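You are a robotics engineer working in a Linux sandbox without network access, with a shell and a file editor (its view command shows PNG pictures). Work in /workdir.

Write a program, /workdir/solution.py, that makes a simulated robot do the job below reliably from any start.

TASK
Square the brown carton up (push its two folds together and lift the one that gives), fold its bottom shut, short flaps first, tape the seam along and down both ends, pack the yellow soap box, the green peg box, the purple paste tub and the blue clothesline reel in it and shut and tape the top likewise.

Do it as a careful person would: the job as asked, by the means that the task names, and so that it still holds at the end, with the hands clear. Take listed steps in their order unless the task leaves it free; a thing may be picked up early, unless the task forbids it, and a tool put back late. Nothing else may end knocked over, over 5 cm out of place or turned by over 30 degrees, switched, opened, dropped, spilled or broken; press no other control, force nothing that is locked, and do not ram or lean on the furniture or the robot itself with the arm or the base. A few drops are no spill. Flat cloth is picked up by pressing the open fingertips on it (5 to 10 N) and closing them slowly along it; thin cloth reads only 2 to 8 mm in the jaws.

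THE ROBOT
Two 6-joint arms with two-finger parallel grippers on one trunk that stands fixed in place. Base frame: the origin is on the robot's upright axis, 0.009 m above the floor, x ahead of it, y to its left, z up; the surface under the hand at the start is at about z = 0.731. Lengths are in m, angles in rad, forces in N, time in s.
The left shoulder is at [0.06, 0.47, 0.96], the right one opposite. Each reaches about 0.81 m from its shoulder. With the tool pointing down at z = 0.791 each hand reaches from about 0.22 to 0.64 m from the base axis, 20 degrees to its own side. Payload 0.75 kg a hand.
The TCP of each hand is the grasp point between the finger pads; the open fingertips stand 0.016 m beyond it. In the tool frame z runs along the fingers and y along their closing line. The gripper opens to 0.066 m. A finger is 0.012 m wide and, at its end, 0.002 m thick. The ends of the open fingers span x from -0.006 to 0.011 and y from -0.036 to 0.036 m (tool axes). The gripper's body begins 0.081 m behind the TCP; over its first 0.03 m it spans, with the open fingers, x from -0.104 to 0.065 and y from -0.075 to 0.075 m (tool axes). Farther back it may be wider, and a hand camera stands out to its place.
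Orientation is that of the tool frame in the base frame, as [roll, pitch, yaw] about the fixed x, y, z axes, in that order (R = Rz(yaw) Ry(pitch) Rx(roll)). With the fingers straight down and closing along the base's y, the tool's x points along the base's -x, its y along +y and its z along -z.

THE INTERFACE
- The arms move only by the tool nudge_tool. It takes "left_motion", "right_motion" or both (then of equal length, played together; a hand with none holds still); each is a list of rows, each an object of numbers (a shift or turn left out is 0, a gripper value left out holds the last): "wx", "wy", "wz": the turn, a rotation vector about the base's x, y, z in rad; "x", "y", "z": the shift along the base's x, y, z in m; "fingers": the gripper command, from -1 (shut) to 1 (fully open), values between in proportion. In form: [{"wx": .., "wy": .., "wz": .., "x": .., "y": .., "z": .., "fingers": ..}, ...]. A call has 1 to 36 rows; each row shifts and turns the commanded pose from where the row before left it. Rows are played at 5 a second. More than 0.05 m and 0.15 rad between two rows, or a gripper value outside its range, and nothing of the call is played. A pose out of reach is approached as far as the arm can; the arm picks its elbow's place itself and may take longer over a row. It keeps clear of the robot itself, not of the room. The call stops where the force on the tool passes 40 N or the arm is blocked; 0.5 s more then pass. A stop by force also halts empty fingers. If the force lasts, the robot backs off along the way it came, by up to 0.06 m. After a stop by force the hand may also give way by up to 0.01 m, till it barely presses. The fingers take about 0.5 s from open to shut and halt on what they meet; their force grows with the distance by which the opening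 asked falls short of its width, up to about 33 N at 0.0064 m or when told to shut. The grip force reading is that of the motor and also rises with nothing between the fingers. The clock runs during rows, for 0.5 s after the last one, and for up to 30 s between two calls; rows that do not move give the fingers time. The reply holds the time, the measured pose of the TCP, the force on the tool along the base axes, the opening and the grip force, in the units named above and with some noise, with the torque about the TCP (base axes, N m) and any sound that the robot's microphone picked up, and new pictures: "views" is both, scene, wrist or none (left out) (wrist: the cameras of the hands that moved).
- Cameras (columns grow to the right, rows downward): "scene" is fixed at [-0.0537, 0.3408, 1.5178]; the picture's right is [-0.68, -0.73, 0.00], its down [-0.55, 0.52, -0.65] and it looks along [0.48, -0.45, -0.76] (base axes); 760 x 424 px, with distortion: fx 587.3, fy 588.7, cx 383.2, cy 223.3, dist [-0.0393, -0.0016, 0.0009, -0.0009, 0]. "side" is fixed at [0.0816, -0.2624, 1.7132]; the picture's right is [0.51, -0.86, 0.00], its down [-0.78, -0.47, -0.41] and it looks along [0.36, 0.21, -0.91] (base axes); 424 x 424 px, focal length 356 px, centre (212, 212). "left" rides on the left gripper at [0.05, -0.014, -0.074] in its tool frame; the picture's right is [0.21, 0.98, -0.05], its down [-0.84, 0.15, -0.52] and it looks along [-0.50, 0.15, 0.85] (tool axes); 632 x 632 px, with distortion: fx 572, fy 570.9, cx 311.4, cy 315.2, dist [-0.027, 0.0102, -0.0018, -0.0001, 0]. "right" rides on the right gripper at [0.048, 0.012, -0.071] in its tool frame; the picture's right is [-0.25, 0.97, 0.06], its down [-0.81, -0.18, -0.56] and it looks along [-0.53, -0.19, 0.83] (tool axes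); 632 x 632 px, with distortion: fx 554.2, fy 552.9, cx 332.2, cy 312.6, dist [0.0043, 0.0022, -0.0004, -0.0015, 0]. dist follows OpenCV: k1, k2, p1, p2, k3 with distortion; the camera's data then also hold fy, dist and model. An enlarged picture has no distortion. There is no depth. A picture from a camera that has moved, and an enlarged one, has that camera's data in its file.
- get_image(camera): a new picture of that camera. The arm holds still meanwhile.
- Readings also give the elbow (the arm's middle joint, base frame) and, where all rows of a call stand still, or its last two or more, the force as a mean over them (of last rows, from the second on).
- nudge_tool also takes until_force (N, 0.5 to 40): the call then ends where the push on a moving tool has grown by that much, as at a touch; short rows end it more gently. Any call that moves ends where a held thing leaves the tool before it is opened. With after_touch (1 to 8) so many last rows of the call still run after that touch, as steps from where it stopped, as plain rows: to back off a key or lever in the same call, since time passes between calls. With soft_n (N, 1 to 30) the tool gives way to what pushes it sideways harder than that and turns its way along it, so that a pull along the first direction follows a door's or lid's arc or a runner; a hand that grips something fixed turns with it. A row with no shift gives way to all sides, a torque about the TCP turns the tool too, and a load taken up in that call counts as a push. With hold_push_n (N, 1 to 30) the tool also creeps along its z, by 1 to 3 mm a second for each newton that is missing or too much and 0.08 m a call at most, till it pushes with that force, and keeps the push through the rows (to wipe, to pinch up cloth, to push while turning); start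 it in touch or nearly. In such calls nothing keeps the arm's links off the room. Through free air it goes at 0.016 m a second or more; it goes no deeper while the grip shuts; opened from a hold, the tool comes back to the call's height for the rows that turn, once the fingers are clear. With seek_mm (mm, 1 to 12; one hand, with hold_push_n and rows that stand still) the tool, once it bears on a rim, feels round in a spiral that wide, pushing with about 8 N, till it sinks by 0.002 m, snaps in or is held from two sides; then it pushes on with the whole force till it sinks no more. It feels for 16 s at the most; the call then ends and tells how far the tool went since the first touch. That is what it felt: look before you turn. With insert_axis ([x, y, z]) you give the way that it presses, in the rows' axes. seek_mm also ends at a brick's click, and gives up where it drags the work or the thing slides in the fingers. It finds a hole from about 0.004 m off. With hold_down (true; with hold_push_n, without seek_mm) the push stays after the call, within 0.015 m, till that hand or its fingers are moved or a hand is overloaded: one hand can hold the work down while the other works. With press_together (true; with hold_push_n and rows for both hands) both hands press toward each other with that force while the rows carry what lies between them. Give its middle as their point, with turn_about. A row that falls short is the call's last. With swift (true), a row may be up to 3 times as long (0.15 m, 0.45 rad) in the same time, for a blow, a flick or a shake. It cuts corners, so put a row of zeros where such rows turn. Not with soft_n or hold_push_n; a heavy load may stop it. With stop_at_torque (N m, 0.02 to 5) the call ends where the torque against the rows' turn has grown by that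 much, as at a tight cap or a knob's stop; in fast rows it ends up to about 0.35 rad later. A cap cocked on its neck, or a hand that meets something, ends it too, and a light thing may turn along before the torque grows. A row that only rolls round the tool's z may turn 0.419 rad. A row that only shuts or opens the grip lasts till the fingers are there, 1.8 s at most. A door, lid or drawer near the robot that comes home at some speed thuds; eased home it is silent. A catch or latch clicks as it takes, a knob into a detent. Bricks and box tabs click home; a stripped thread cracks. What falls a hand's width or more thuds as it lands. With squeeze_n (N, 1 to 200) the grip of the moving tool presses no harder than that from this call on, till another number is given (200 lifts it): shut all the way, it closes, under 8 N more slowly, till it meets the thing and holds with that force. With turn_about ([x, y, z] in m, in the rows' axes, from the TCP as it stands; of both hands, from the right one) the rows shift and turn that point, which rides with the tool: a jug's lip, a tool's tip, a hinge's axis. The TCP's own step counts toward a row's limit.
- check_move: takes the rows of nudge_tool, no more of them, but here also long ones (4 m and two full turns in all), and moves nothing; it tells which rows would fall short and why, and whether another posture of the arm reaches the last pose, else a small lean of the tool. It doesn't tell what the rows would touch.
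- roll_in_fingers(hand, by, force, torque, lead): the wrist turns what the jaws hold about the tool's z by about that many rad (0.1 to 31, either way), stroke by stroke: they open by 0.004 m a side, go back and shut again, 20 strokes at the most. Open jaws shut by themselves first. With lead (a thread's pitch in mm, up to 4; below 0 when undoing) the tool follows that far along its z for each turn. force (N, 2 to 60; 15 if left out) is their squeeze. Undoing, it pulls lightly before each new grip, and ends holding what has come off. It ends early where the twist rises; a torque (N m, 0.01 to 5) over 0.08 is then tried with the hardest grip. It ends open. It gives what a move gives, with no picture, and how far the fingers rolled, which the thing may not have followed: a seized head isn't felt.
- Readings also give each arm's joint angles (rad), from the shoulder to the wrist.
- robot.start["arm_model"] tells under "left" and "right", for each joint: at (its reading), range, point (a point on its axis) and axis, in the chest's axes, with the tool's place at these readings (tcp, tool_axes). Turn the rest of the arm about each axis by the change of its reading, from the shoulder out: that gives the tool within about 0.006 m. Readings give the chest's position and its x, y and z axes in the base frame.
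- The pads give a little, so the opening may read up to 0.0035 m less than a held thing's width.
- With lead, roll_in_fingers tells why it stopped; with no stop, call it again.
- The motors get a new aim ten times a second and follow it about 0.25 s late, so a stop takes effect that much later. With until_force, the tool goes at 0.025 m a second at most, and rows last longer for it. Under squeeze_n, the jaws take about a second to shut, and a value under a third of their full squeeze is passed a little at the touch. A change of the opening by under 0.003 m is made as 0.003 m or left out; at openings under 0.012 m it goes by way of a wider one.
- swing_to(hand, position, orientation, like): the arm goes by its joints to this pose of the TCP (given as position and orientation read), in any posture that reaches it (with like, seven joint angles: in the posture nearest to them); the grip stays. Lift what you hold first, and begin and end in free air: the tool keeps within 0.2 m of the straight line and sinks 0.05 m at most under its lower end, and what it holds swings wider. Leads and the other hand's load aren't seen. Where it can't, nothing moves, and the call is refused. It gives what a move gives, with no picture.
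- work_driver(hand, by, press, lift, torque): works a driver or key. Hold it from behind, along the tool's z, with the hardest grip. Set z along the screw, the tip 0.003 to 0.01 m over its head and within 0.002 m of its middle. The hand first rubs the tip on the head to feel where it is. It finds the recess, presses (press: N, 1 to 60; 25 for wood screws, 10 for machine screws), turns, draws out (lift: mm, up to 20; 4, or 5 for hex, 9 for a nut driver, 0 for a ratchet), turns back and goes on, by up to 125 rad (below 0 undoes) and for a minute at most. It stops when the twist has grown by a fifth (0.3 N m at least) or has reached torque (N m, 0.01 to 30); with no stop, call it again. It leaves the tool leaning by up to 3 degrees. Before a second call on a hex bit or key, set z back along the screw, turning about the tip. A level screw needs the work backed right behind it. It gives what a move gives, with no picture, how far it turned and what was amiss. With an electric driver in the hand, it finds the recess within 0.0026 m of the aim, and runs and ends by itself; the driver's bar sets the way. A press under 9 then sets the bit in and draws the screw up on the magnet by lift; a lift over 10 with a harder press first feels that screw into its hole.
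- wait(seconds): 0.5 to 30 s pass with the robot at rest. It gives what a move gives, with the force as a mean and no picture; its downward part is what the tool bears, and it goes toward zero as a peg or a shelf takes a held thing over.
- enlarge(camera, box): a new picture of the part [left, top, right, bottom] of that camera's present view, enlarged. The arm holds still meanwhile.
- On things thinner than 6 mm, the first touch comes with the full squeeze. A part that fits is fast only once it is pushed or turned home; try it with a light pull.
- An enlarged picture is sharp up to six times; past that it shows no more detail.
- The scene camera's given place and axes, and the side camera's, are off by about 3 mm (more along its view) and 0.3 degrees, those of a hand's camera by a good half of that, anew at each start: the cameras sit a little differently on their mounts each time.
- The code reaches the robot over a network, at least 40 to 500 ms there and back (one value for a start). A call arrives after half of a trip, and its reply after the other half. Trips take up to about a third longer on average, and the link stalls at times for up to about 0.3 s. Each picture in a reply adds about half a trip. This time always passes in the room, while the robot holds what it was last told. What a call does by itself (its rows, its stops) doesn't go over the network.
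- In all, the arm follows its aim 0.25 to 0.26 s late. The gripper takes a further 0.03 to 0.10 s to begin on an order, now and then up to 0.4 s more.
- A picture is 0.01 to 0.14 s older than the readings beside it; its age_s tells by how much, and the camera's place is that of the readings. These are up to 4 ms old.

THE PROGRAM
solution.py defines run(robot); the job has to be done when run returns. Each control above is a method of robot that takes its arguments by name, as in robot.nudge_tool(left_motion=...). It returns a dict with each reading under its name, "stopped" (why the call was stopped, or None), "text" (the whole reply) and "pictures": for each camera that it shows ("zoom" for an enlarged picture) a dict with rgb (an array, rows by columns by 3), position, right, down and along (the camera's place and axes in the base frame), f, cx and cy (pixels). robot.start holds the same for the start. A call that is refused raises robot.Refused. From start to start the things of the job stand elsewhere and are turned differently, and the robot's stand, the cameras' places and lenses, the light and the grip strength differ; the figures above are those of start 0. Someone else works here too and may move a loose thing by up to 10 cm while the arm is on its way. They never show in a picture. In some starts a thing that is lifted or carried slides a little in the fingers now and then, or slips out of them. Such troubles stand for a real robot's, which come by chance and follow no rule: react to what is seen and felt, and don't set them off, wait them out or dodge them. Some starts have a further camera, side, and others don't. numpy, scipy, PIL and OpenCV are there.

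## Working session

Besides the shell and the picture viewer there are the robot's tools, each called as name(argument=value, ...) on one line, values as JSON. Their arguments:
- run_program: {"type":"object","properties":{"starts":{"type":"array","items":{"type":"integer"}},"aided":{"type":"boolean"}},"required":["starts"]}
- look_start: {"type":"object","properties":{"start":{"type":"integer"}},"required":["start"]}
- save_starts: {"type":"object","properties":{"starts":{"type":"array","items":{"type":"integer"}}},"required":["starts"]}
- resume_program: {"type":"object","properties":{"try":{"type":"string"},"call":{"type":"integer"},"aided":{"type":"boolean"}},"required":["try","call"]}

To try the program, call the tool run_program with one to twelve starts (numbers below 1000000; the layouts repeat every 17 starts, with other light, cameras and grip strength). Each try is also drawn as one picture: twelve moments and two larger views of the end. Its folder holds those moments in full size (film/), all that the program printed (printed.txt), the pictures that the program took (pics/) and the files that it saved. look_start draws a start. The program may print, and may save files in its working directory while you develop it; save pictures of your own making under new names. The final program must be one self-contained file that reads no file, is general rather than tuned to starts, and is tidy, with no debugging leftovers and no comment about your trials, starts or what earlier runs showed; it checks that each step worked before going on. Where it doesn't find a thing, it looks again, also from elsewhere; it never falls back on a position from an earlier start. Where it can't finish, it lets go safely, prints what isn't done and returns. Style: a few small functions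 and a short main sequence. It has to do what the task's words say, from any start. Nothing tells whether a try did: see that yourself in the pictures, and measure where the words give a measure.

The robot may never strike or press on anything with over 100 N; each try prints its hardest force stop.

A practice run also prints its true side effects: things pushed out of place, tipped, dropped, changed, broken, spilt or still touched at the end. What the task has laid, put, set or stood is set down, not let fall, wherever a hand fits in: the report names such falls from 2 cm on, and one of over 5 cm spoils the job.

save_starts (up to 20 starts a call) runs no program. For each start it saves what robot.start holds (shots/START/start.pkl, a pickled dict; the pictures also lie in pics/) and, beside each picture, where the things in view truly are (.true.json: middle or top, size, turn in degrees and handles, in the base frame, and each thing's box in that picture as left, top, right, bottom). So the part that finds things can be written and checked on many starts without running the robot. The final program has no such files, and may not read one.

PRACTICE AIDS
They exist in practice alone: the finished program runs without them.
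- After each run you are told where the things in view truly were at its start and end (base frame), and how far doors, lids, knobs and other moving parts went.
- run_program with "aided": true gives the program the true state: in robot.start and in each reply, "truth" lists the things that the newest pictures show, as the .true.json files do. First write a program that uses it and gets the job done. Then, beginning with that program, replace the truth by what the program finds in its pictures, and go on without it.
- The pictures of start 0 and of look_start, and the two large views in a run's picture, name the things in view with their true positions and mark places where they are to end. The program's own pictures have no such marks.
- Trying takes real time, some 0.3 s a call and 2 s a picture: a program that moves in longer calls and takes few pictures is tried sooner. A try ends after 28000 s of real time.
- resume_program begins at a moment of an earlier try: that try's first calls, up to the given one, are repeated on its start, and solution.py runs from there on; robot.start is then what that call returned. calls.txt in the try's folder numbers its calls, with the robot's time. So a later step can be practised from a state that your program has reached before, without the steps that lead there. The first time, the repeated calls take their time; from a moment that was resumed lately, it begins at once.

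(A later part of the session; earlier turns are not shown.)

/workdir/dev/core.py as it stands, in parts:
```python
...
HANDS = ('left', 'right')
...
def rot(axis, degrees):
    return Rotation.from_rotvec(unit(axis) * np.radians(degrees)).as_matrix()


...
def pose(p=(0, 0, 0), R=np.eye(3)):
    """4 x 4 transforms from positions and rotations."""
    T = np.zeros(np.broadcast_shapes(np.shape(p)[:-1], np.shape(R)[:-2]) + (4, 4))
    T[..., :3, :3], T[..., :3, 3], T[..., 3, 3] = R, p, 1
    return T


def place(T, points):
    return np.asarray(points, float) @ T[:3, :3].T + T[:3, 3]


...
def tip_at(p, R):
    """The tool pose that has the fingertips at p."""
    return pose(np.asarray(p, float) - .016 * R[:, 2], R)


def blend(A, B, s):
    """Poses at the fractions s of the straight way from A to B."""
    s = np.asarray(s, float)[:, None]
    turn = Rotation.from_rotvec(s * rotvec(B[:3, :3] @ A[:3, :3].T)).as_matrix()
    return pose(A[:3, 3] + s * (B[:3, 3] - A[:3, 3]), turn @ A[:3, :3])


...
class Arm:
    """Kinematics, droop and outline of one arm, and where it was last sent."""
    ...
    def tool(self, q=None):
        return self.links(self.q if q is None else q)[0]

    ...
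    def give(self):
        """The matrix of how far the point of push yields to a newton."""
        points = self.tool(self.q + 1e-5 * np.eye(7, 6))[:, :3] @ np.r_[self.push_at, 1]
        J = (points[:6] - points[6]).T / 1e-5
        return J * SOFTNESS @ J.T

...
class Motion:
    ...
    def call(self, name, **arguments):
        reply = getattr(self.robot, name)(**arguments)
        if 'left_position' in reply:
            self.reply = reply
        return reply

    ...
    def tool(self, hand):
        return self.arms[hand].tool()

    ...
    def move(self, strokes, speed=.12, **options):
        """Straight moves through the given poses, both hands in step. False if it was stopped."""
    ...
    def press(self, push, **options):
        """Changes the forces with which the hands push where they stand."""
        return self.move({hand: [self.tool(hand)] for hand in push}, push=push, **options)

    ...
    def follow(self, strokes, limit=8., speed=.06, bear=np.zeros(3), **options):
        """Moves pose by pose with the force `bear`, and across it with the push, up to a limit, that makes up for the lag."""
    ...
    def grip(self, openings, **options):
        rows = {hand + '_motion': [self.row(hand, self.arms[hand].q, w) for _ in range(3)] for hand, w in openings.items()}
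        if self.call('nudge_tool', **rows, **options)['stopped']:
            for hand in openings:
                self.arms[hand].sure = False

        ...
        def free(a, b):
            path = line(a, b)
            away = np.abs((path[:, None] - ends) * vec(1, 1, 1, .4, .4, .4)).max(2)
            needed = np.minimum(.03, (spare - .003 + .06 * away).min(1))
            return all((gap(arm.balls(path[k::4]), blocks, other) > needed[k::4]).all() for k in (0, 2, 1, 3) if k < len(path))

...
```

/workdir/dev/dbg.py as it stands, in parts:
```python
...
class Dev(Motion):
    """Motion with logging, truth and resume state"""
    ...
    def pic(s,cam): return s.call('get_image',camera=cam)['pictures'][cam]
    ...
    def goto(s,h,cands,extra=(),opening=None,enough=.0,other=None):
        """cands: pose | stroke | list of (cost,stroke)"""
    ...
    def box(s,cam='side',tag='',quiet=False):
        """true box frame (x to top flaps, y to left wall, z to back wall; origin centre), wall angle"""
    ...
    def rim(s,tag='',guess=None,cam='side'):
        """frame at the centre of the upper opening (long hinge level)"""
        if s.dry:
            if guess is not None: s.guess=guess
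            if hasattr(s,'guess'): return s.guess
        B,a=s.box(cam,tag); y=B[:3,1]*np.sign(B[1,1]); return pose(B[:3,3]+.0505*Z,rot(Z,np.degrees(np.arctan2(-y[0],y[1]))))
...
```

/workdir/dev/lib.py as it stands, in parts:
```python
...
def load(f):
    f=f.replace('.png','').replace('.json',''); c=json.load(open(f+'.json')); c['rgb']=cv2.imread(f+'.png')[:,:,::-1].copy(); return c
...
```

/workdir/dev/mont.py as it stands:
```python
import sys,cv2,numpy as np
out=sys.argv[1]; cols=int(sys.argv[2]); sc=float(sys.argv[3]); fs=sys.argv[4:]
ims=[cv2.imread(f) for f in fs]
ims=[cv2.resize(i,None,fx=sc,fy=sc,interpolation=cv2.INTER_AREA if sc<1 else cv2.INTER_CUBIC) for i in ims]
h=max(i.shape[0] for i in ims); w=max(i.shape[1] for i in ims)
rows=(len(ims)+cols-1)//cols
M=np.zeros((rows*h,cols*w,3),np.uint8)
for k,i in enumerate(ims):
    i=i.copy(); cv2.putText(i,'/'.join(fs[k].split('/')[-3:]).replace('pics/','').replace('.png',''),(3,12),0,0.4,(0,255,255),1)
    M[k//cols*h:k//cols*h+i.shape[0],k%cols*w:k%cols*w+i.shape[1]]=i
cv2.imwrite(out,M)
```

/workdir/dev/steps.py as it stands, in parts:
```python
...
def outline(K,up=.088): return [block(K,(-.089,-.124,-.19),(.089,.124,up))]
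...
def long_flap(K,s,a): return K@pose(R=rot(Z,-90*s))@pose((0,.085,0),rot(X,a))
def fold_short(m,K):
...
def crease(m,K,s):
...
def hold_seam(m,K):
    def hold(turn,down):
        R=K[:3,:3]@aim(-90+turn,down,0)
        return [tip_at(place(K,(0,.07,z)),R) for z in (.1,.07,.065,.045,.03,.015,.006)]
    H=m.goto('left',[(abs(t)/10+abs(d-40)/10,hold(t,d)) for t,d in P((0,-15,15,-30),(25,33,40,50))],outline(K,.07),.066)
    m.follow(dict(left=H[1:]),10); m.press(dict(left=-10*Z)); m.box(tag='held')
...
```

resume_program(try="056_start5", call=189, aided=true)

```text
start 5: the program ran to its end; ended at 654 s after 62 calls; force stops 0; side effects: none; picture: runs/059_start5/film.png
truly, at the start (base frame, m): brown carton middle [0.429, -0.085, 0.744], turned -92.0 degrees; yellow soap box middle [0.455, 0.213, 0.772], turned 85.0 degrees; brown carton inside top [0.385, -0.084, 0.831], turned -92.0 degrees; green peg box middle [0.558, 0.206, 0.774], turned -37.0 degrees; purple paste tub middle [0.629, 0.265, 0.774], turned 51.0 degrees; blue clothesline reel middle [0.656, 0.163, 0.774], turned 21.0 degrees; goods board middle [0.553, 0.207, 0.749], turned -85.0 degrees; brown carton left bottom flap middle [0.341, -0.047, 0.751], turned to 0.0 degrees (shut 90.0, open 0.0); brown carton front bottom flap middle [0.336, -0.082, 0.744], turned to 0.0 degrees (shut 90.0, open 0.0); brown carton back bottom flap middle [0.329, -0.252, 0.754], turned to 0.0 degrees (shut 90.0, open 0.0); brown carton left wall middle [0.431, -0.05, 0.751], turned to 2.0 degrees (shut 90.0, open 0.0); brown carton right bottom flap middle [0.332, -0.287, 0.747], turned to -0.0 degrees (shut 90.0, open 0.0); brown carton back wall middle [0.423, -0.255, 0.754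], turned to 178.0 degrees (shut 90.0, open 0.0); brown carton left top flap middle [0.52, -0.054, 0.751], turned to 0.0 degrees (shut 90.0, open 0.0); brown carton front top flap middle [0.523, -0.089, 0.744], turned to 0.0 degrees (shut 90.0, open 0.0); brown carton back top flap middle [0.517, -0.259, 0.754], turned to 0.0 degrees (shut 90.0, open 0.0)
truly, at the end (base frame, m): brown carton middle [0.308, -0.174, 0.879], turned -65.0 degrees; yellow soap box middle [0.455, 0.213, 0.772], turned 85.0 degrees; brown carton inside top [0.386, -0.137, 0.923], turned -65.0 degrees; green peg box middle [0.558, 0.206, 0.774], turned -37.0 degrees; purple paste tub middle [0.629, 0.265, 0.774], turned 51.0 degrees; blue clothesline reel middle [0.656, 0.163, 0.774], turned 21.0 degrees; red tape gun middle [0.461, -0.498, 0.771], turned -17.0 degrees; brown carton left bottom flap middle [0.353, -0.069, 0.923], turned to 93.8 degrees (shut 90.0, open 0.0); brown carton left wall middle [0.336, -0.03, 0.879], turned to 87.8 degrees (shut 90.0, open 0.0); brown carton right wall middle [0.44, -0.25, 0.879], turned to 87.8 degrees (shut 90.0, open 0.0); brown carton back bottom flap middle [0.429, -0.124, 0.929], turned to 90.4 degrees (shut 90.0, open 0.0); brown carton right top flap middle [0.44, -0.25, 0.789], turned to 0.0 degrees (shut 90.0, open 0.0); brown carton back wall middle [0.468, -0.106, 0.879], turned to 92.2 degrees (shut 90.0, open 0.0); brown carton right bottom flap middle [0.423, -0.211, 0.922], turned to 94.4 degrees (shut 90.0, open 0.0); brown carton front bottom flap middle [0.347, -0.156, 0.929], turned to 90.3 degrees (shut 90.0, open 0.0); brown carton left top flap middle [0.336, -0.03, 0.789], turned to -0.0 degrees (shut 90.0, open 0.0)
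truly, parts that move: brown carton left bottom flap turns from 90 (shut) to 0 (open) degrees: 0 at the start, 0 to 93.8 on the way, 93.8 at the end; brown carton front bottom flap turns from 90 (shut) to 0 (open) degrees: 0 at the start, 0 to 90.4 on the way, 90.3 at the end; brown carton back bottom flap turns from 90 (shut) to 0 (open) degrees: 0 at the start, 0 to 90.4 on the way, 90.4 at the end; brown carton left wall turns from 90 (shut) to 0 (open) degrees: 2 at the start, 2 to 87.8 on the way, 87.8 at the end; brown carton right bottom flap turns from 90 (shut) to 0 (open) degrees: -0 at the start, -0 to 94.4 on the way, 94.4 at the end; brown carton back wall turns from 90 (shut) to 0 (open) degrees: 178 at the start, 92.2 to 178 on the way, 92.2 at the end; brown carton left top flap turns from 90 (shut) to 0 (open) degrees: 0 at the start, 0 to 0 on the way, -0 at the end; brown carton front top flap turns from 90 (shut) to 0 (open) degrees: 0 at the start, -14.3 to 2.1 on the way, -1.7 at the end
   190 free a 87.7 [ 383 -141  879] yaw25 tilt0 B: f90 b90 l94 r94 T: f1 b0 | l[-0 67 11] P[  0   0 -10] r[  17 -159  219] P[0 0 0]
[194] heard: rip
195 start      roller [  -8. -137.  -43.] e 77 alpha 35 twist 5.5 w 0.0227 F [-2. -4. -3.]
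[196] heard: rip
[197] heard: rip
198 end      roller [  -4. -136.  -15.] e 76 alpha 36 twist 5.8 w 0.023 F [ 1. -5. -9.]
[203] heard: rip
205 start      roller [   6. -120.   13.] e 78 alpha 37 twist 1.7 w 0.0216 F [ 5. -0. 10.]
[207] heard: rip
   214 side hold a 87.7 [ 382 -141  879] yaw25 tilt0 B: f90 b90 l94 r94 T: f2 b-0 | l[62 68 11] P[  0   0 -12] r[ 18 -39 205] P[-2  2 -6]
[215] heard: rip
[216] heard: rip
[217] heard: rip
218 end      roller [-1. 74. 14.] e 77 alpha 36 twist 9.0 w 0.0235 F [-3. -5.  5.]
   220 top a 87.7 [ 383 -141  879] yaw25 tilt0 B: f90 b90 l94 r94 T: f2 b-0 | l[62 68 11] P[  0   0 -12] r[ 15  93 213] P[0 0 0]
[224] heard: snap, rip
226 start      roller [-20. 136. -22.] e 39 alpha 32 twist -1.0 w 0.0218 F [ 4. 16. -5.]
[228] heard: rip
229 end      roller [-18. 136. -60.] e 40 alpha 32 twist -1.3 w 0.0218 F [ 0.  7. -1.]
   231 last a 87.8 [ 383 -142  879] yaw25 tilt0 B: f90 b90 l94 r94 T: f2 b-0 | l[62 68 11] P[  0   0 -12] r[-13 268  94] P[0 0 0]
[236] heard: snap
cut at 0.16 -0.08 110
[ 0.367 -0.486  0.771] [ 0.367 -0.487  0.771]
```

```bash
cd /workdir; python3 dev/mont.py pics/a.png 2 0.9 $(ls runs/059*/pics/*zoom.png); cat > /tmp/a.py <<'E'
import sys,glob; sys.path.insert(0,'/workdir/dev')
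from dbg import *
K=pose((.383,-.141,.9295),rot(Z,25)); Ki=np.linalg.inv(K)
for n in list(range(191,209))+list(range(214,240)):
    d=pickle.load(open(glob.glob(f'/workdir/runs/059*/st/{n}.pkl')[0],'rb')); a=Arm('right'); a.__dict__.update(d['arms']['right']); r=d['reply']
    q=np.delete(r['right_joint angles'],2)*a.signs+a.offset
    print(n,(place(Ki@a.tool(),a.push_at)*1e3).round(),(place(Ki@a.tool(q),a.push_at)*1e3).round(),'P',(Ki[:3,:3]@a.push).round(),'F',(Ki[:3,:3]@r['right_ft_force']).round(),r['right_grip_width'],(np.diag(Ki[:3,:3]@a.give()@K[:3,:3])*1e3).round(1))
E
python3 /tmp/a.py | sed 's/\. / /g; s/\.\]/]/g; s/  */ /g'
```

```text
191 [ 1 -147 -34] [ 4 -144 -26] P [0 0 0] F [-0 -2 -2] 0.0216 [1.8 4.3 2.6]
192 [ 1 -141 -34] [ 2 -140 -31] P [-0 -0 -2] F [ 0 -1 -1] 0.0216 [1.8 4.4 2.6]
193 [ 1 -135 -34] [ 1 -134 -33] P [-0 -0 -2] F [ 0 -2 -2] 0.0216 [1.8 4.4 2.5]
194 [ 1 -135 -34] [ 0 -115 -34] P [-0 9 -2] F [-2 -4 -3] 0.0227 [1.8 4.4 2.5]
195 [ 1 -135 -34] [ 0 -115 -34] P [-0 9 -2] F [-2 -4 -3] 0.0227 [1.8 4.4 2.5]
196 [ 1 -135 -20] [ 2 -115 -23] P [-0 9 -2] F [-1 -4 -9] 0.0227 [1.7 4.4 2.6]
197 [ 1 -135 -6] [ 1 -113 -8] P [-1 9 -1] F [ 1 -5 -9] 0.023 [1.7 4.5 2.6]
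198 [ 1 -135 -6] [ 1 -113 -8] P [-1 9 -1] F [ 1 -5 -9] 0.023 [1.7 4.5 2.6]
199 [ 1 -147 -6] [ 7 -143 2] P [0 0 0] F [ 3 1 -4] 0.0216 [1.8 4.4 2.6]
200 [ 1 -145 27] [ 3 -146 32] P [0 0 0] F [ 0 0 -7] 0.0216 [1.7 4.5 2.6]
201 [ 1 -110 27] [ 3 -108 33] P [0 0 0] F [-5 -2 -8] 0.0216 [1.6 4.6 2.6]
202 [ 1 -110 21] [ 3 -107 25] P [-0 -0 -2] F [ 1 -0 -1] 0.0216 [1.6 4.6 2.6]
203 [ 1 -110 15] [ 8 -110 23] P [-0 -0 -2] F [3 0 6] 0.0216 [1.6 4.6 2.6]
204 [ 1 -110 15] [ 7 -112 22] P [-3 -0 -6] F [ 5 -0 10] 0.0216 [1.6 4.6 2.6]
205 [ 1 -110 15] [ 7 -112 22] P [-3 -0 -6] F [ 5 -0 10] 0.0216 [1.6 4.6 2.6]
206 [ 0 -66 15] [ 3 -89 20] P [-3 -0 -6] F [-2 -5 6] 0.0235 [1.6 4.7 2.6]
207 [ 0 -22 15] [ 3 -20 21] P [-2 2 -6] F [-2 -3 5] 0.0235 [1.6 4.8 2.7]
208 [ 0 -22 15] [ 3 -19 22] P [-2 2 -6] F [-2 -2 6] 0.0235 [1.6 4.8 2.7]
214 [ 0 -22 15] [ 4 -18 22] P [-2 2 -6] F [-2 -3 6] 0.0235 [1.6 4.8 2.7]
215 [ 0 22 15] [ 3 21 21] P [-3 1 -6] F [-2 -4 5] 0.0235 [1.6 4.9 2.7]
216 [-0 66 15] [ 2 65 21] P [-3 1 -6] F [-2 -4 5] 0.0235 [1.8 4.9 2.7]
217 [ -0 110 15] [ 1 109 21] P [-3 1 -6] F [-3 -5 5] 0.0235 [2.1 5 2.8]
218 [ -0 110 15] [ 1 109 21] P [-3 1 -6] F [-3 -5 5] 0.0235 [2.1 5 2.8]
219 [ -0 110 27] [ -2 114 30] P [0 0 0] F [-3 -4 -8] 0.0216 [2.1 4.9 2.8]
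220 [ -0 110 27] [ -2 114 30] P [0 0 0] F [-3 -4 -8] 0.0216 [2.1 4.9 2.8]
221 [ -0 150 27] [ -3 152 30] P [0 0 0] F [ -3 -10 -7] 0.0216 [2.2 4.1 2.7]
222 [ -0 146 -10] [ -2 149 -7] P [0 0 0] F [ -5 -12 -6] 0.0216 [2.3 3.7 2.7]
223 [ -0 140 -10] [ -2 145 -15] P [ 0 -0 -1] F [ 5 15 -6] 0.0216 [2.2 3.7 2.7]
224 [ -0 134 -10] [ -2 142 -13] P [ 0 -1 0] F [ 4 13 -5] 0.0216 [2.2 3.7 2.7]
225 [ -0 134 -10] [ -2 139 -10] P [ 1 -6 1] F [ 4 16 -5] 0.0218 [2.2 3.7 2.7]
226 [ -0 134 -10] [ -2 139 -10] P [ 1 -6 1] F [ 4 16 -5] 0.0218 [2.2 3.7 2.7]
227 [ -0 134 -30] [ -2 139 -20] P [ 1 -6 1] F [ 1 10 -2] 0.0218 [2.2 3.8 2.7]
228 [ -0 134 -50] [ -1 138 -46] P [ 2 -6 -2] F [ 0 7 -1] 0.0218 [2.2 3.8 2.7]
229 [ -0 134 -50] [ -1 138 -46] P [ 2 -6 -2] F [ 0 7 -1] 0.0218 [2.2 3.8 2.7]
230 [ -0 146 -50] [ -0 147 -46] P [0 0 0] F [ -5 -11 -4] 0.0218 [2.3 3.8 2.7]
231 [ -0 146 -50] [ -0 147 -46] P [0 0 0] F [ -5 -11 -4] 0.0218 [2.3 3.8 2.7]
232 [ -0 150 -65] [ 0 150 -66] P [0 0 0] F [ 5 11 -5] 0.0218 [2.3 4.4 2.7]
233 [ -0 156 -75] [ -3 171 -66] P [0 0 0] F [ 3 11 -1] 0.0218 [2.4 4.9 2.6]
234 [ -0 158 -80] [ -4 191 -52] P [0 0 0] F [ 1 11 7] 0.0218 [2.4 5.2 2.7]
235 [ -0 160 -80] [ 6 193 -29] P [0 0 0] F [ 1 7 14] 0.0221 [2.2 5.1 3 ]
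236 [ -0 160 -80] [ 23 179 -12] P [0 0 0] F [ 4 2 20] 0.0224 [2.2 4.6 3.4]
237 [ -1 180 -20] [ 0 182 -13] P [0 0 0] F [-5 -6 -6] 0.0224 [2.5 5 3.1]
238 [ -1 180 60] [ 0 180 67] P [0 0 0] F [-5 -8 -9] 0.0224 [2.7 4.8 2.8]
239 [ -1 180 60] [ -0 179 67] P [0 0 0] F [-6 -8 -9] 0.0224 [2.7 4.8 2.8]
```

View /workdir/pics/a.png

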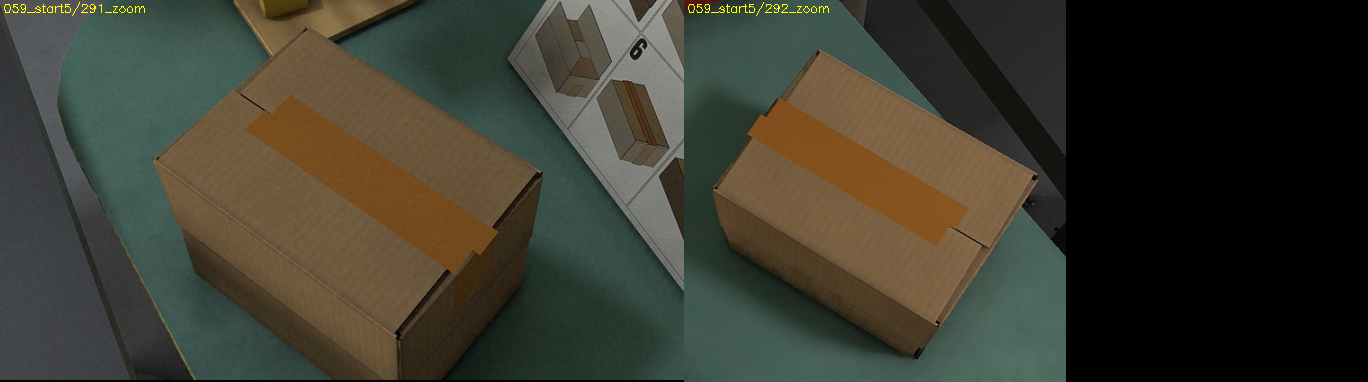

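```bash
cd /workdir
cat >> dev/steps.py <<'E'
def flip(m,K,x,y,yaw):
    zt=m.mem['C'][2,3]; A=K@pose(-.062*Z); E=pose((x,y,zt+.064),rot(Z,yaw)); top=.21
    def stroke(h,sense,roll):
        s=m.arms[h].side; G=lambda out,tilt: tip_at((0,s*(.122+out+.015*abs(np.sin(np.radians(tilt)))),0),aim(-90*s,tilt,roll))
        mids=blend(A,E,np.linspace(0,1,7)); mids[:,2,3]=zt+top
        Ef=E@pose(R=rot(Y,180))
        return [A@G(.03,0),A@G(0,0)]+[T@pose(R=rot(Y,sense*30*i))@G(0,0) for i,T in enumerate(mids)]+[pose(.03*Z)@Ef@G(0,-26),Ef@G(0,-26),Ef@G(.025,-26),pose(.1*Z)@Ef@G(.03,-26)]
    st={h:m.goto(h,[(0,stroke(h,1,r)) for r in (90,-90)],outline(K,.005),.03) for h in HANDS}
    m.follow({h:[blend(st[h][0],st[h][1],[.8])[0],st[h][1]] for h in HANDS},2); m.box(tag='at')
    sq=lambda T,f:{h:-m.arms[h].side*f*T[:3,1] for h in HANDS}
    m.press(sq(K,10)); m.box(tag='squeezed')
    m.move({h:st[h][2:3] for h in HANDS},.06); m.box(tag='up')
    m.move({h:st[h][3:6] for h in HANDS},.08); m.box(tag='90')
    m.move({h:st[h][6:9] for h in HANDS},.08,push=sq(E,10)); m.box(tag='180')
    m.move({h:st[h][9:10] for h in HANDS},.08); m.box(tag='low')
    m.move({h:st[h][10:11] for h in HANDS},.03,push={h:f-2*Z for h,f in sq(E,10).items()}); m.box(tag='down')
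    m.press(dict(left=O,right=O)); m.move({h:st[h][11:] for h in HANDS},.08); m.box(tag='free')
GOODS=('yellow soap box','green peg box','purple paste tub','blue clothesline reel')
E
cat > solution.py <<'E'
import sys; sys.path.insert(0,'/workdir/dev')
from steps import *
def run(robot):
    m=Dev(robot,('059',251))
    K=m.rim('free',guess=pose((.387,-.140,.9295),rot(Z,25)))
    flip(m,K,.385,-.175,20); m.pic('scene')
    for k in GOODS+('goods board',): print(m.T[k])
E
dev/d 5 059 251 | head -20
```

```text
   goto left cand [0] cost 0.13 [-1.02  0.69  2.15  0.12 -1.27  1.53] [-0.99  0.38  2.    0.56 -0.39 -1.99] gap 0.0
   goto right cand [0] cost 0.1 [-0.01  0.95  1.45  1.24  1.87 -0.87] [-0.08  0.56  1.67  0.96  1.6   2.38] gap 0.037
```

resume_program(try="059_start5", call=251, aided=true)

```text
start 5: the program ran to its end; ended at 698 s after 26 calls; force stops 0; side effects: none; picture: runs/060_start5/film.png
truly, at the start (base frame, m): brown carton middle [0.429, -0.085, 0.744], turned -92.0 degrees; yellow soap box middle [0.455, 0.213, 0.772], turned 85.0 degrees; brown carton inside top [0.385, -0.084, 0.831], turned -92.0 degrees; green peg box middle [0.558, 0.206, 0.774], turned -37.0 degrees; purple paste tub middle [0.629, 0.265, 0.774], turned 51.0 degrees; blue clothesline reel middle [0.656, 0.163, 0.774], turned 21.0 degrees; goods board middle [0.553, 0.207, 0.749], turned -85.0 degrees; brown carton left bottom flap middle [0.341, -0.047, 0.751], turned to 0.0 degrees (shut 90.0, open 0.0); brown carton front bottom flap middle [0.336, -0.082, 0.744], turned to 0.0 degrees (shut 90.0, open 0.0); brown carton back bottom flap middle [0.329, -0.252, 0.754], turned to 0.0 degrees (shut 90.0, open 0.0); brown carton left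 wall middle [0.431, -0.05, 0.751], turned to 2.0 degrees (shut 90.0, open 0.0); brown carton right bottom flap middle [0.332, -0.287, 0.747], turned to -0.0 degrees (shut 90.0, open 0.0); brown carton back wall middle [0.423, -0.255, 0.754], turned to 178.0 degrees (shut 90.0, open 0.0); brown carton left top flap middle [0.52, -0.054, 0.751], turned to 0.0 degrees (shut 90.0, open 0.0); brown carton front top flap middle [0.523, -0.089, 0.744], turned to 0.0 degrees (shut 90.0, open 0.0); brown carton back top flap middle [0.517, -0.259, 0.754], turned to 0.0 degrees (shut 90.0, open 0.0)
truly, at the end (base frame, m): brown carton middle [0.453, -0.129, 0.795], turned -73.0 degrees; yellow soap box middle [0.455, 0.213, 0.772], turned 85.0 degrees; brown carton inside top [0.37, -0.155, 0.75], turned -73.0 degrees; green peg box middle [0.558, 0.206, 0.774], turned -37.0 degrees; purple paste tub middle [0.629, 0.265, 0.774], turned 51.0 degrees; blue clothesline reel middle [0.656, 0.163, 0.774], turned 21.0 degrees; brown carton left top flap middle [0.334, -0.041, 0.885], turned to -1.0 degrees (shut 90.0, open 0.0); brown carton right top flap middle [0.407, -0.274, 0.885], turned to 1.3 degrees (shut 90.0, open 0.0); brown carton left wall middle [0.334, -0.042, 0.795], turned to 87.7 degrees (shut 90.0, open 0.0); brown carton right wall middle [0.408, -0.275, 0.795], turned to 87.7 degrees (shut 90.0, open 0.0); brown carton front top flap middle [0.454, -0.129, 0.889], turned to -1.3 degrees (shut 90.0, open 0.0); brown carton back top flap middle [0.292, -0.187, 0.889], turned to 3.2 degrees (shut 90.0, open 0.0); brown carton left bottom flap middle [0.349, -0.083, 0.748], turned to 90.5 degrees (shut 90.0, open 0.0); brown carton right bottom flap middle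 [0.393, -0.234, 0.749], turned to 91.0 degrees (shut 90.0, open 0.0); brown carton back wall middle [0.289, -0.187, 0.795], turned to 92.3 degrees (shut 90.0, open 0.0); red tape gun middle [0.461, -0.498, 0.771], turned -17.0 degrees
truly, parts that move: brown carton left bottom flap turns from 90 (shut) to 0 (open) degrees: 0 at the start, 0 to 93.8 on the way, 90.5 at the end; brown carton front bottom flap turns from 90 (shut) to 0 (open) degrees: 0 at the start, 0 to 90.4 on the way, 90.3 at the end; brown carton back bottom flap turns from 90 (shut) to 0 (open) degrees: 0 at the start, 0 to 90.4 on the way, 90.3 at the end; brown carton left wall turns from 90 (shut) to 0 (open) degrees: 2 at the start, 2 to 87.8 on the way, 87.7 at the end; brown carton right bottom flap turns from 90 (shut) to 0 (open) degrees: -0 at the start, -0 to 94.4 on the way, 91 at the end; brown carton back wall turns from 90 (shut) to 0 (open) degrees: 178 at the start, 92.2 to 178 on the way, 92.3 at the end; brown carton left top flap turns from 90 (shut) to 0 (open) degrees: 0 at the start, -1.8 to 0 on the way, -1 at the end; brown carton front top flap turns from 90 (shut) to 0 (open) degrees: 0 at the start, -14.3 to 2.1 on the way, -1.3 at the end
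   252 free a 87.8 [ 388 -140  879] yaw25 tilt0 B: f90 b90 l94 r94 T: l-0 r0 | l[122 208 102] P[0 0 0] r[-134 -330  -79] P[0 0 0]
   261 at a 87.8 [ 388 -141  879] yaw25 tilt0 B: f90 b90 l94 r94 T: b3 l-0 r0 | l[  2 123 -60] P[ 0  0 -2] r[  -0 -122  -64] P[1 0 1]
   263 squeezed a 87.8 [ 389 -142  879] yaw25 tilt0 B: f90 b90 l94 r94 T: b3 l-0 r0 | l[  2 123 -61] P[  0 -10   0] r[  -0 -123  -64] P[ 0 10  0]
   265 up a 87.8 [ 388 -143  963] yaw26 tilt0 B: f90 b90 l94 r94 T: b3 l-0 r0 | l[  2 123 -60] P[  0 -10   0] r[  -1 -123  -64] P[ 0 10  0]
   267 90 a 87.8 [ 398 -155  948] yaw22 tilt90 B: f90 b90 l93 r94 T: b3 l-0 r0 | l[-10 124 -43] P[  1 -10   0] r[ -12 -122  -49] P[-1 10  0]
   269 180 a 87.8 [ 382 -177  936] yaw18 tilt1 B: f90 b90 l92 r93 T: b3 l-0 r0 | l[  2 123 -34] P[  0 -10   0] r[  10 -122  -35] P[ 0 10  0]
   271 low a 87.7 [ 381 -178  803] yaw18 tilt4 B: f90 l91 r92 T: f-1 b3 l-0 r2 | l[  4 126  -6] P[  0 -10   0] r[  10 -132  -16] P[ 0 10  0]
   273 down a 87.7 [ 384 -184  795] yaw18 tilt0 B: f90 b90 l91 r92 T: f-1 l-1 r1 | l[  4 129 -17] P[  0 -10  -2] r[  10 -130  -40] P[ 0 10 -2]
   276 free a 87.7 [ 371 -158  795] yaw18 tilt0 B: l90 r91 T: f-1 b3 l-1 r1 | l[  2 137  62] P[0 0 0] r[  16 -177   60] P[0 0 0]
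{'name': 'yellow soap box', 'centre': [0.455, 0.213, 0.772], 'size': [0.088, 0.049, 0.033], 'yaw': 85.0, 'tilt': 0, 'foot_top_z': [0.755, 0.788], 'n': 277}
{'name': 'green peg box', 'centre': [0.558, 0.206, 0.774], 'size': [0.098, 0.051, 0.037], 'yaw': -37.0, 'tilt': 0, 'foot_top_z': [0.755, 0.792], 'n': 277}
{'name': 'purple paste tub', 'centre': [0.629, 0.265, 0.774], 'size': [0.049, 0.049, 0.037], 'yaw': 51.0, 'tilt': 0, 'foot_top_z': [0.755, 0.792], 'n': 277}
{'name': 'blue clothesline reel', 'centre': [0.656, 0.163, 0.774], 'size': [0.057, 0.057, 0.037], 'yaw': 21.0, 'tilt': 0, 'foot_top_z': [0.755, 0.792], 'n': 277}
{'name': 'goods board', 'centre': [0.553, 0.207, 0.749], 'size': [0.166, 0.292, 0.013], 'yaw': -85.0, 'tilt': 0, 'foot_top_z': [0.742, 0.755], 'n': 250}
```

```bash
cd /workdir; cat > /tmp/a.py <<'E'
import sys,glob; sys.path.insert(0,'/workdir/dev')
from dbg import *
K=pose((.384,-.184,.795),rot(Z,18)); Ki=np.linalg.inv(K)
for n in range(270,277):
  for h in HANDS:
    d=pickle.load(open(glob.glob(f'/workdir/runs/060*/st/{n}.pkl')[0],'rb')); a=Arm(h); a.__dict__.update(d['arms'][h]); r=d['reply']
    q=np.delete(r[h+'_joint angles'],2)*a.signs+a.offset
    print(n,h,(place(Ki@a.tool(),a.push_at)*1e3).round(),(place(Ki@a.tool(q),a.push_at)*1e3).round(),'P',(Ki[:3,:3]@a.push).round(),'F',(Ki[:3,:3]@r[h+'_ft_force']).round(),r[h+'_grip_width'],(np.diag(Ki[:3,:3]@a.give()@K[:3,:3])*1e3).round(1))
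E
python3 /tmp/a.py | sed 's/\. / /g; s/\.\]/]/g; s/  */ /g'; tail -8 runs/060*/calls.txt | cut -c1-150; python3 dev/mont.py pics/a.png 2 1 $(ls runs/060*/pics/*side.png | tail -2)  $(ls runs/060*/pics/*scene.png | tail -1)
```

```text
270 left [ -1 137 41] [ 4 133 52] P [ 0 -10 0] F [-0 19 3] 0.0294 [4.5 1 3.4]
270 right [ 8 -120 41] [ 8 -125 43] P [-0 10 0] F [ 1 -14 2] 0.0294 [1.2 2.2 1.4]
271 left [ -1 137 41] [ 4 133 52] P [ 0 -10 0] F [-0 19 3] 0.0294 [4.5 1 3.4]
271 right [ 8 -120 41] [ 8 -125 43] P [-0 10 0] F [ 1 -14 2] 0.0294 [1.2 2.2 1.4]
272 left [ -1 137 11] [ 4 129 34] P [ 0 -10 -2] F [-1 24 13] 0.0308 [4.5 1.1 3.3]
272 right [ 8 -120 11] [ 10 -130 11] P [-0 10 -2] F [ -2 -14 3] 0.0294 [1.3 2.2 1.3]
273 left [ -1 137 11] [ 4 129 34] P [ 0 -10 -2] F [-1 24 13] 0.0308 [4.5 1.1 3.3]
273 right [ 8 -120 11] [ 10 -130 11] P [-0 10 -2] F [ -2 -14 3] 0.0294 [1.3 2.2 1.3]
274 left [ -1 137 11] [ 3 128 34] P [0 0 0] F [-2 15 12] 0.0314 [4.5 1.1 3.3]
274 right [ 8 -120 11] [ 10 -130 10] P [0 0 0] F [-1 -6 -0] 0.0297 [1.3 2.2 1.3]
275 left [ -2 167 111] [ -1 165 112] P [0 0 0] F [-0 -3 -3] 0.0305 [4.1 0.8 3.3]
275 right [ 9 -150 111] [ 10 -148 110] P [0 0 0] F [-1 1 -3] 0.0302 [1 2.2 1.4]
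276 left [ -2 167 111] [ -1 165 112] P [0 0 0] F [-0 -3 -3] 0.0305 [4.1 0.8 3.3]
276 right [ 9 -150 111] [ 10 -148 110] P [0 0 0] F [-1 1 -3] 0.0302 [1 2.2 1.4]
270 689.9 s nudge_tool
271 690.1 s get_image
272 692.1 s nudge_tool
273 692.4 s get_image
274 694.2 s nudge_tool
275 696.7 s nudge_tool
276 697.0 s get_image
277 697.4 s get_image
```

View /workdir/pics/a.png

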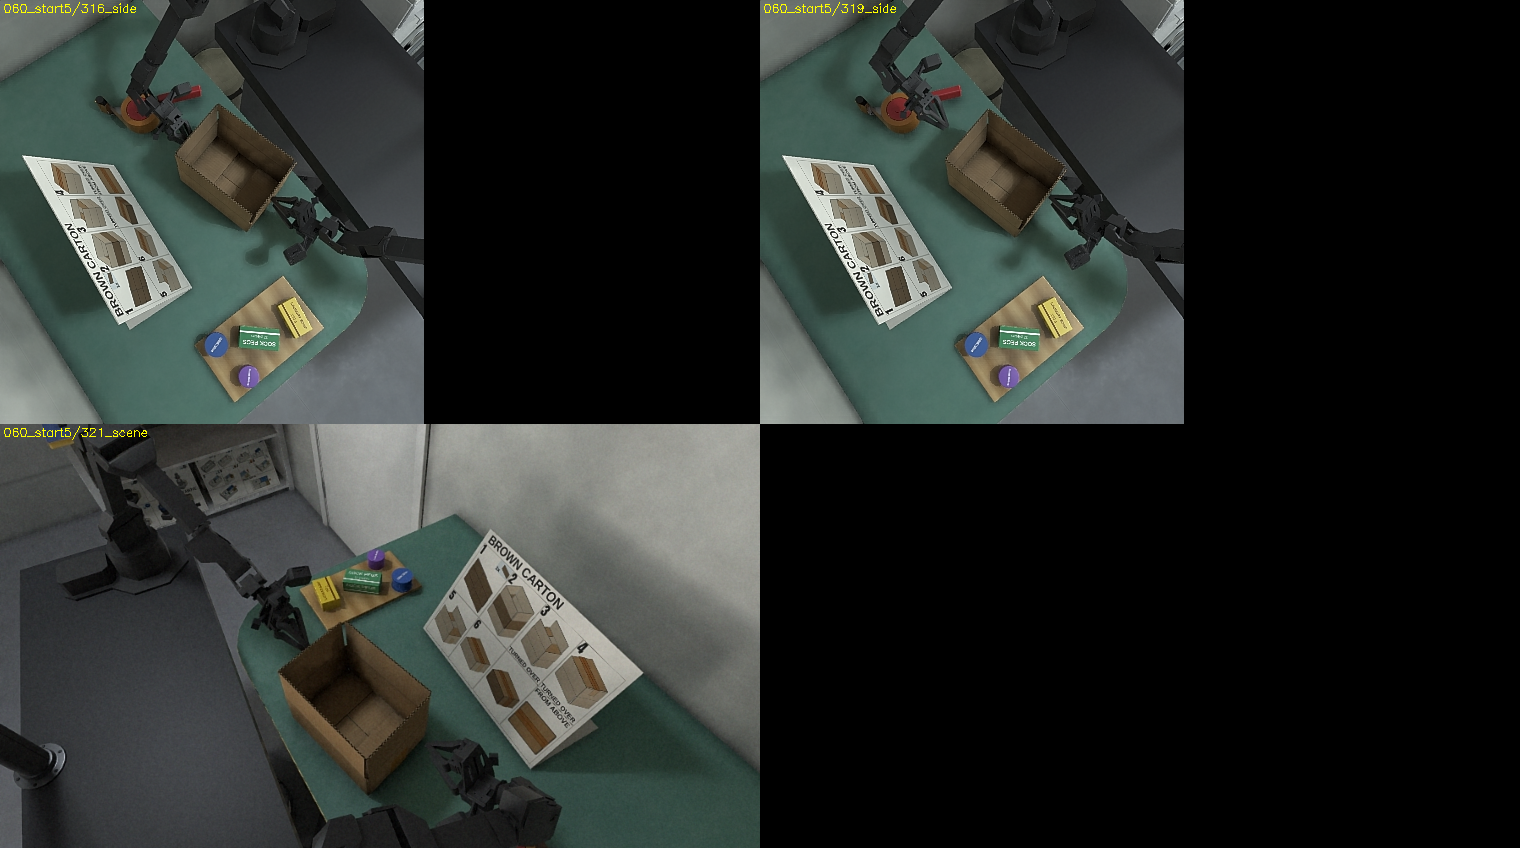

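```bash
cd /workdir
cat >> dev/steps.py <<'E'
def fork_stroke(K,s,down,roll):
    def at(a,u,r,d,v):
        return long_flap(K,s,a)@pose((0,-v,0),rot(Z,90))@tip_at((0,u,r),aim(-90,d,roll))
    deep=lambda a,z=-.008,v=.011: at(a,.072,(.024*np.sin(np.radians(a))+z)/np.cos(np.radians(a)),down,v)
    pinch=lambda a,u=.097: at(a,u,.07,10,0)
    return ([at(0,.14,.06,down,.006),at(0,.08,.05,down,.006)],[deep(0,z,.008) for z in (.03,.018,.006,-.004,-.008,-.008)],[deep(a) for a in (10,20,30,40,50)],
            [at(56,.088,.05,(down+10)/2,.011),at(60,.097,.07,10,.011)],[pinch(a) for a in (62,70,78,80)],[pinch(50)],[pinch(50,.15)])
def fold_long(m,K):
    st={}
    for h in HANDS:
        parts=[fork_stroke(K,m.arms[h].side,d,r) for d,r in P((42,34),(0,180))]
        flat=[(i//2,sum(p,[])) for i,p in enumerate(parts)]
        f=m.goto(h,flat,outline(K),.026); st[h]=next(p for p,c in zip(parts,flat) if c[1] is f)
    S=lambda i:{h:st[h][i] for h in HANDS}
    m.follow(S(0),2); m.follow(S(1),7); m.box(tag='down'); m.pic('left')
    for i in range(5): m.follow({h:st[h][2][i:i+1] for h in HANDS},8); m.box(tag=10*i+10)
    m.pic('left')
    m.follow(S(3),3); m.box(tag='up'); m.follow(S(4),4,grip=dict(left=.006,right=.006)); m.box(tag=80)
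    for i in (0,1): m.call('wait',seconds=30)
    m.move(S(5),.06,push=dict(left=O,right=O)); m.grip(dict(left=.03,right=.03)); m.move(S(6)); m.box(tag='free')
E
cat > solution.py <<'E'
import sys; sys.path.insert(0,'/workdir/dev')
from steps import *
def run(robot):
    m=Dev(robot,('053',63))
    K=m.rim('free',guess=pose((.384,-.145,.9295),rot(Z,23)))
    fold_short(m,K); K=m.rim('rest'); fold_long(m,K); K=m.rim('rest'); hold_seam(m,K)
E
dev/d 5 053 63 | grep -v ' a 8' | head -20
```

```text
   goto left cand [9] cost 0.79 [-0.89  0.17  1.87 -1.41  0.48  0.1 ] [-0.98  0.44  1.24 -0.38  0.85 -0.96] gap 0.175
   goto right cand [0] cost 0.06 [ 0.03  0.41  1.51  0.98  1.71 -0.48] [ 0.28  0.26  1.52  0.69  1.49 -0.23] gap 0.175
   goto left cand [3] cost 10.42 [-0.82  0.23  1.78 -1.02  0.34 -1.94] [-0.99  0.29  2.15  0.07 -0.77 -2.3 ] gap 0.091
   goto right cand [1] cost 0.07 [0.05 0.11 1.86 0.77 1.55 1.04] [-0.02  0.6   1.59  1.13  1.94  1.71] gap 0.121
   goto left cand [2] cost 0.45 [-1.04  0.37  1.36 -0.19  0.55  0.24] [-1.04  0.47  1.54 -0.35  0.28  0.42] gap 0.158
```

resume_program(try="053_start5", call=63, aided=true)

```text
start 5: the program ran to its end; ended at 367 s after 78 calls; force stops 1, the hardest at 40 N; side effects: parcel back bottom is still touched; parcel front bottom is still touched; picture: runs/061_start5/film.png
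truly, at the start (base frame, m): brown carton middle [0.429, -0.085, 0.744], turned -92.0 degrees; yellow soap box middle [0.455, 0.213, 0.772], turned 85.0 degrees; brown carton inside top [0.385, -0.084, 0.831], turned -92.0 degrees; green peg box middle [0.558, 0.206, 0.774], turned -37.0 degrees; purple paste tub middle [0.629, 0.265, 0.774], turned 51.0 degrees; blue clothesline reel middle [0.656, 0.163, 0.774], turned 21.0 degrees; goods board middle [0.553, 0.207, 0.749], turned -85.0 degrees; brown carton left bottom flap middle [0.341, -0.047, 0.751], turned to 0.0 degrees (shut 90.0, open 0.0); brown carton front bottom flap middle [0.336, -0.082, 0.744], turned to 0.0 degrees (shut 90.0, open 0.0); brown carton back bottom flap middle [0.329, -0.252, 0.754], turned to 0.0 degrees (shut 90.0, open 0.0); brown carton left wall middle [0.431, -0.05, 0.751], turned to 2.0 degrees (shut 90.0, open 0.0); brown carton right bottom flap middle [0.332, -0.287, 0.747], turned to -0.0 degrees (shut 90.0, open 0.0); brown carton back wall middle [0.423, -0.255, 0.754], turned to 178.0 degrees (shut 90.0, open 0.0); brown carton left top flap middle [0.52, -0.054, 0.751], turned to 0.0 degrees (shut 90.0, open 0.0); brown carton front top flap middle [0.523, -0.089, 0.744], turned to 0.0 degrees (shut 90.0, open 0.0); brown carton back top flap middle [0.517, -0.259, 0.754], turned to 0.0 degrees (shut 90.0, open 0.0)
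truly, at the end (base frame, m): brown carton middle [0.304, -0.211, 0.879], turned -48.0 degrees; yellow soap box middle [0.455, 0.213, 0.772], turned 85.0 degrees; brown carton inside top [0.369, -0.153, 0.923], turned -48.0 degrees; green peg box middle [0.558, 0.206, 0.774], turned -37.0 degrees; purple paste tub middle [0.629, 0.265, 0.774], turned 51.0 degrees; blue clothesline reel middle [0.656, 0.163, 0.774], turned 21.0 degrees; brown carton left bottom flap middle [0.316, -0.095, 0.929], turned to 85.8 degrees (shut 90.0, open 0.0); brown carton right bottom flap middle [0.422, -0.212, 0.929], turned to 85.2 degrees (shut 90.0, open 0.0); brown carton front bottom flap middle [0.322, -0.196, 0.966], turned to 32.9 degrees (shut 90.0, open 0.0); brown carton back bottom flap middle [0.418, -0.109, 0.967], turned to 28.5 degrees (shut 90.0, open 0.0); brown carton right wall middle [0.451, -0.244, 0.879], turned to 89.7 degrees (shut 90.0, open 0.0); brown carton left wall middle [0.287, -0.063, 0.879], turned to 89.7 degrees (shut 90.0, open 0.0); brown carton back wall middle [0.434, -0.095, 0.879], turned to 90.3 degrees (shut 90.0, open 0.0); brown carton right top flap middle [0.45, -0.244, 0.789], turned to 0.0 degrees (shut 90.0, open 0.0); brown carton front top flap middle [0.305, -0.21, 0.785], turned to 1.6 degrees (shut 90.0, open 0.0); brown carton back top flap middle [0.434, -0.095, 0.785], turned to -0.8 degrees (shut 90.0, open 0.0)
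truly, parts that move: brown carton left bottom flap turns from 90 (shut) to 0 (open) degrees: 0 at the start, 0 to 100.5 on the way, 85.8 at the end; brown carton front bottom flap turns from 90 (shut) to 0 (open) degrees: 0 at the start, 0 to 60.4 on the way, 32.9 at the end; brown carton back bottom flap turns from 90 (shut) to 0 (open) degrees: 0 at the start, -2.7 to 54.5 on the way, 28.5 at the end; brown carton left wall turns from 90 (shut) to 0 (open) degrees: 2 at the start, 2 to 92.2 on the way, 89.7 at the end; brown carton right bottom flap turns from 90 (shut) to 0 (open) degrees: -0 at the start, -0 to 103.7 on the way, 85.2 at the end; brown carton back wall turns from 90 (shut) to 0 (open) degrees: 178 at the start, 87.8 to 178 on the way, 90.3 at the end; brown carton left top flap turns from 90 (shut) to 0 (open) degrees: 0 at the start, 0 to 0 on the way, -0 at the end; brown carton front top flap turns from 90 (shut) to 0 (open) degrees: 0 at the start, -3.4 to 5.9 on the way, 1.6 at the end
   64 free a 89.1 [ 384 -145  879] yaw23 tilt0 | l[150 220  60] P[0 0 0] r[98  4 99] P[0 0 0]
   78 40 a 87.7 [ 385 -146  879] yaw23 tilt0 B: f0 b1 l40 r38 T: f1 l-0 r-0 | l[-3 68 61] P[ 0 -3 -3] r[  2 -67  63] P[1 5 1]
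   85 98 a 88.1 [ 384 -146  879] yaw23 tilt0 B: f0 b1 l100 r97 T: f1 l-0 r-0 | l[-3 41  3] P[ 0 -2 -5] r[  2 -37   6] P[ 0  2 -3]
   90 rest a 88.1 [ 384 -146  879] yaw23 tilt0 B: f0 b1 l60 r58 T: f1 l-0 r-0 | l[ -3 167 118] P[0 0 0] r[   2 -165  118] P[0 0 0]
   103 down a 88.0 [ 384 -147  879] yaw23 tilt0 B: f0 b1 l100 r104 T: f1 l-0 r-0 | l[78 72 -7] P[ 0  1 -4] r[-78 -70 -10] P[ 0 -2 -2]
   106 10 a 87.9 [ 384 -147  879] yaw23 tilt0 B: f2 b1 l100 r103 T: b-0 l-0 r-0 | l[81 73 -3] P[ 0  1 -4] r[-74 -74  -5] P[ 0 -3 -1]
   108 20 a 87.7 [ 387 -146  879] yaw24 tilt0 B: f7 b9 l98 r103 T: f0 l-0 r-0 | l[81 72  3] P[-1  0 -5] r[-80 -73  -3] P[ 0 -2 -2]
   110 30 a 87.7 [ 388 -145  879] yaw25 tilt0 B: f15 b17 l98 r100 T: f-0 l-0 r-0 | l[81 71  9] P[-2  0 -6] r[-80 -73   2] P[ 0 -1 -2]
   112 40 a 87.7 [ 391 -144  879] yaw25 tilt0 B: f24 b27 l98 r99 T: f-2 l-0 r-0 | l[77 71 15] P[-3 -1 -7] r[-78 -73   9] P[ 0  1 -4]
   114 50 a 87.7 [ 393 -143  879] yaw25 tilt0 B: f33 b35 l98 r99 T: f-3 l-0 r-0 | l[75 71 20] P[-3 -2 -7] r[-76 -73  14] P[ 0  2 -7]
   118 up a 89.9 [ 377 -148  879] yaw44 tilt0 B: f40 b28 l86 r86 T: b2 l-0 r-0 | l[68 78 32] P[-2  0 -3] r[-48 -82  32] P[ 0  0 -3]
   123 80 a 92.2 [ 385 -144  879] yaw38 tilt0 B: f60 b48 l89 r89 T: f-3 l-0 r-0 | l[61 84 28] P[-3 -1 -2] r[-44 -86  24] P[ 1 -2 -3]
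[126] stopped in row 6 (left hand): the held thing left the tool
   129 free a 89.9 [ 373 -143  879] yaw42 tilt0 B: f33 b28 l86 r85 T: b1 l-0 r0 | l[ 87 121  40] P[0 0 0] r[ -74 -140   43] P[0 0 0]
   130 rest a 89.9 [ 373 -143  879] yaw42 tilt0 B: f33 b28 l86 r85 T: b1 l-0 r0 | l[ 87 121  40] P[0 0 0] r[ -74 -140   43] P[0 0 0]
[139] stopped in row 2 (left hand): the force on the tool passed its limit at 40 N (the readings are from after the stop)
   141 held a 89.7 [ 369 -153  879] yaw42 tilt0 B: f33 b28 l86 r85 T: f2 l-0 r0 | l[ 2 70 73] P[  0   0 -10] r[ -62 -136   43] P[0 0 0]
```

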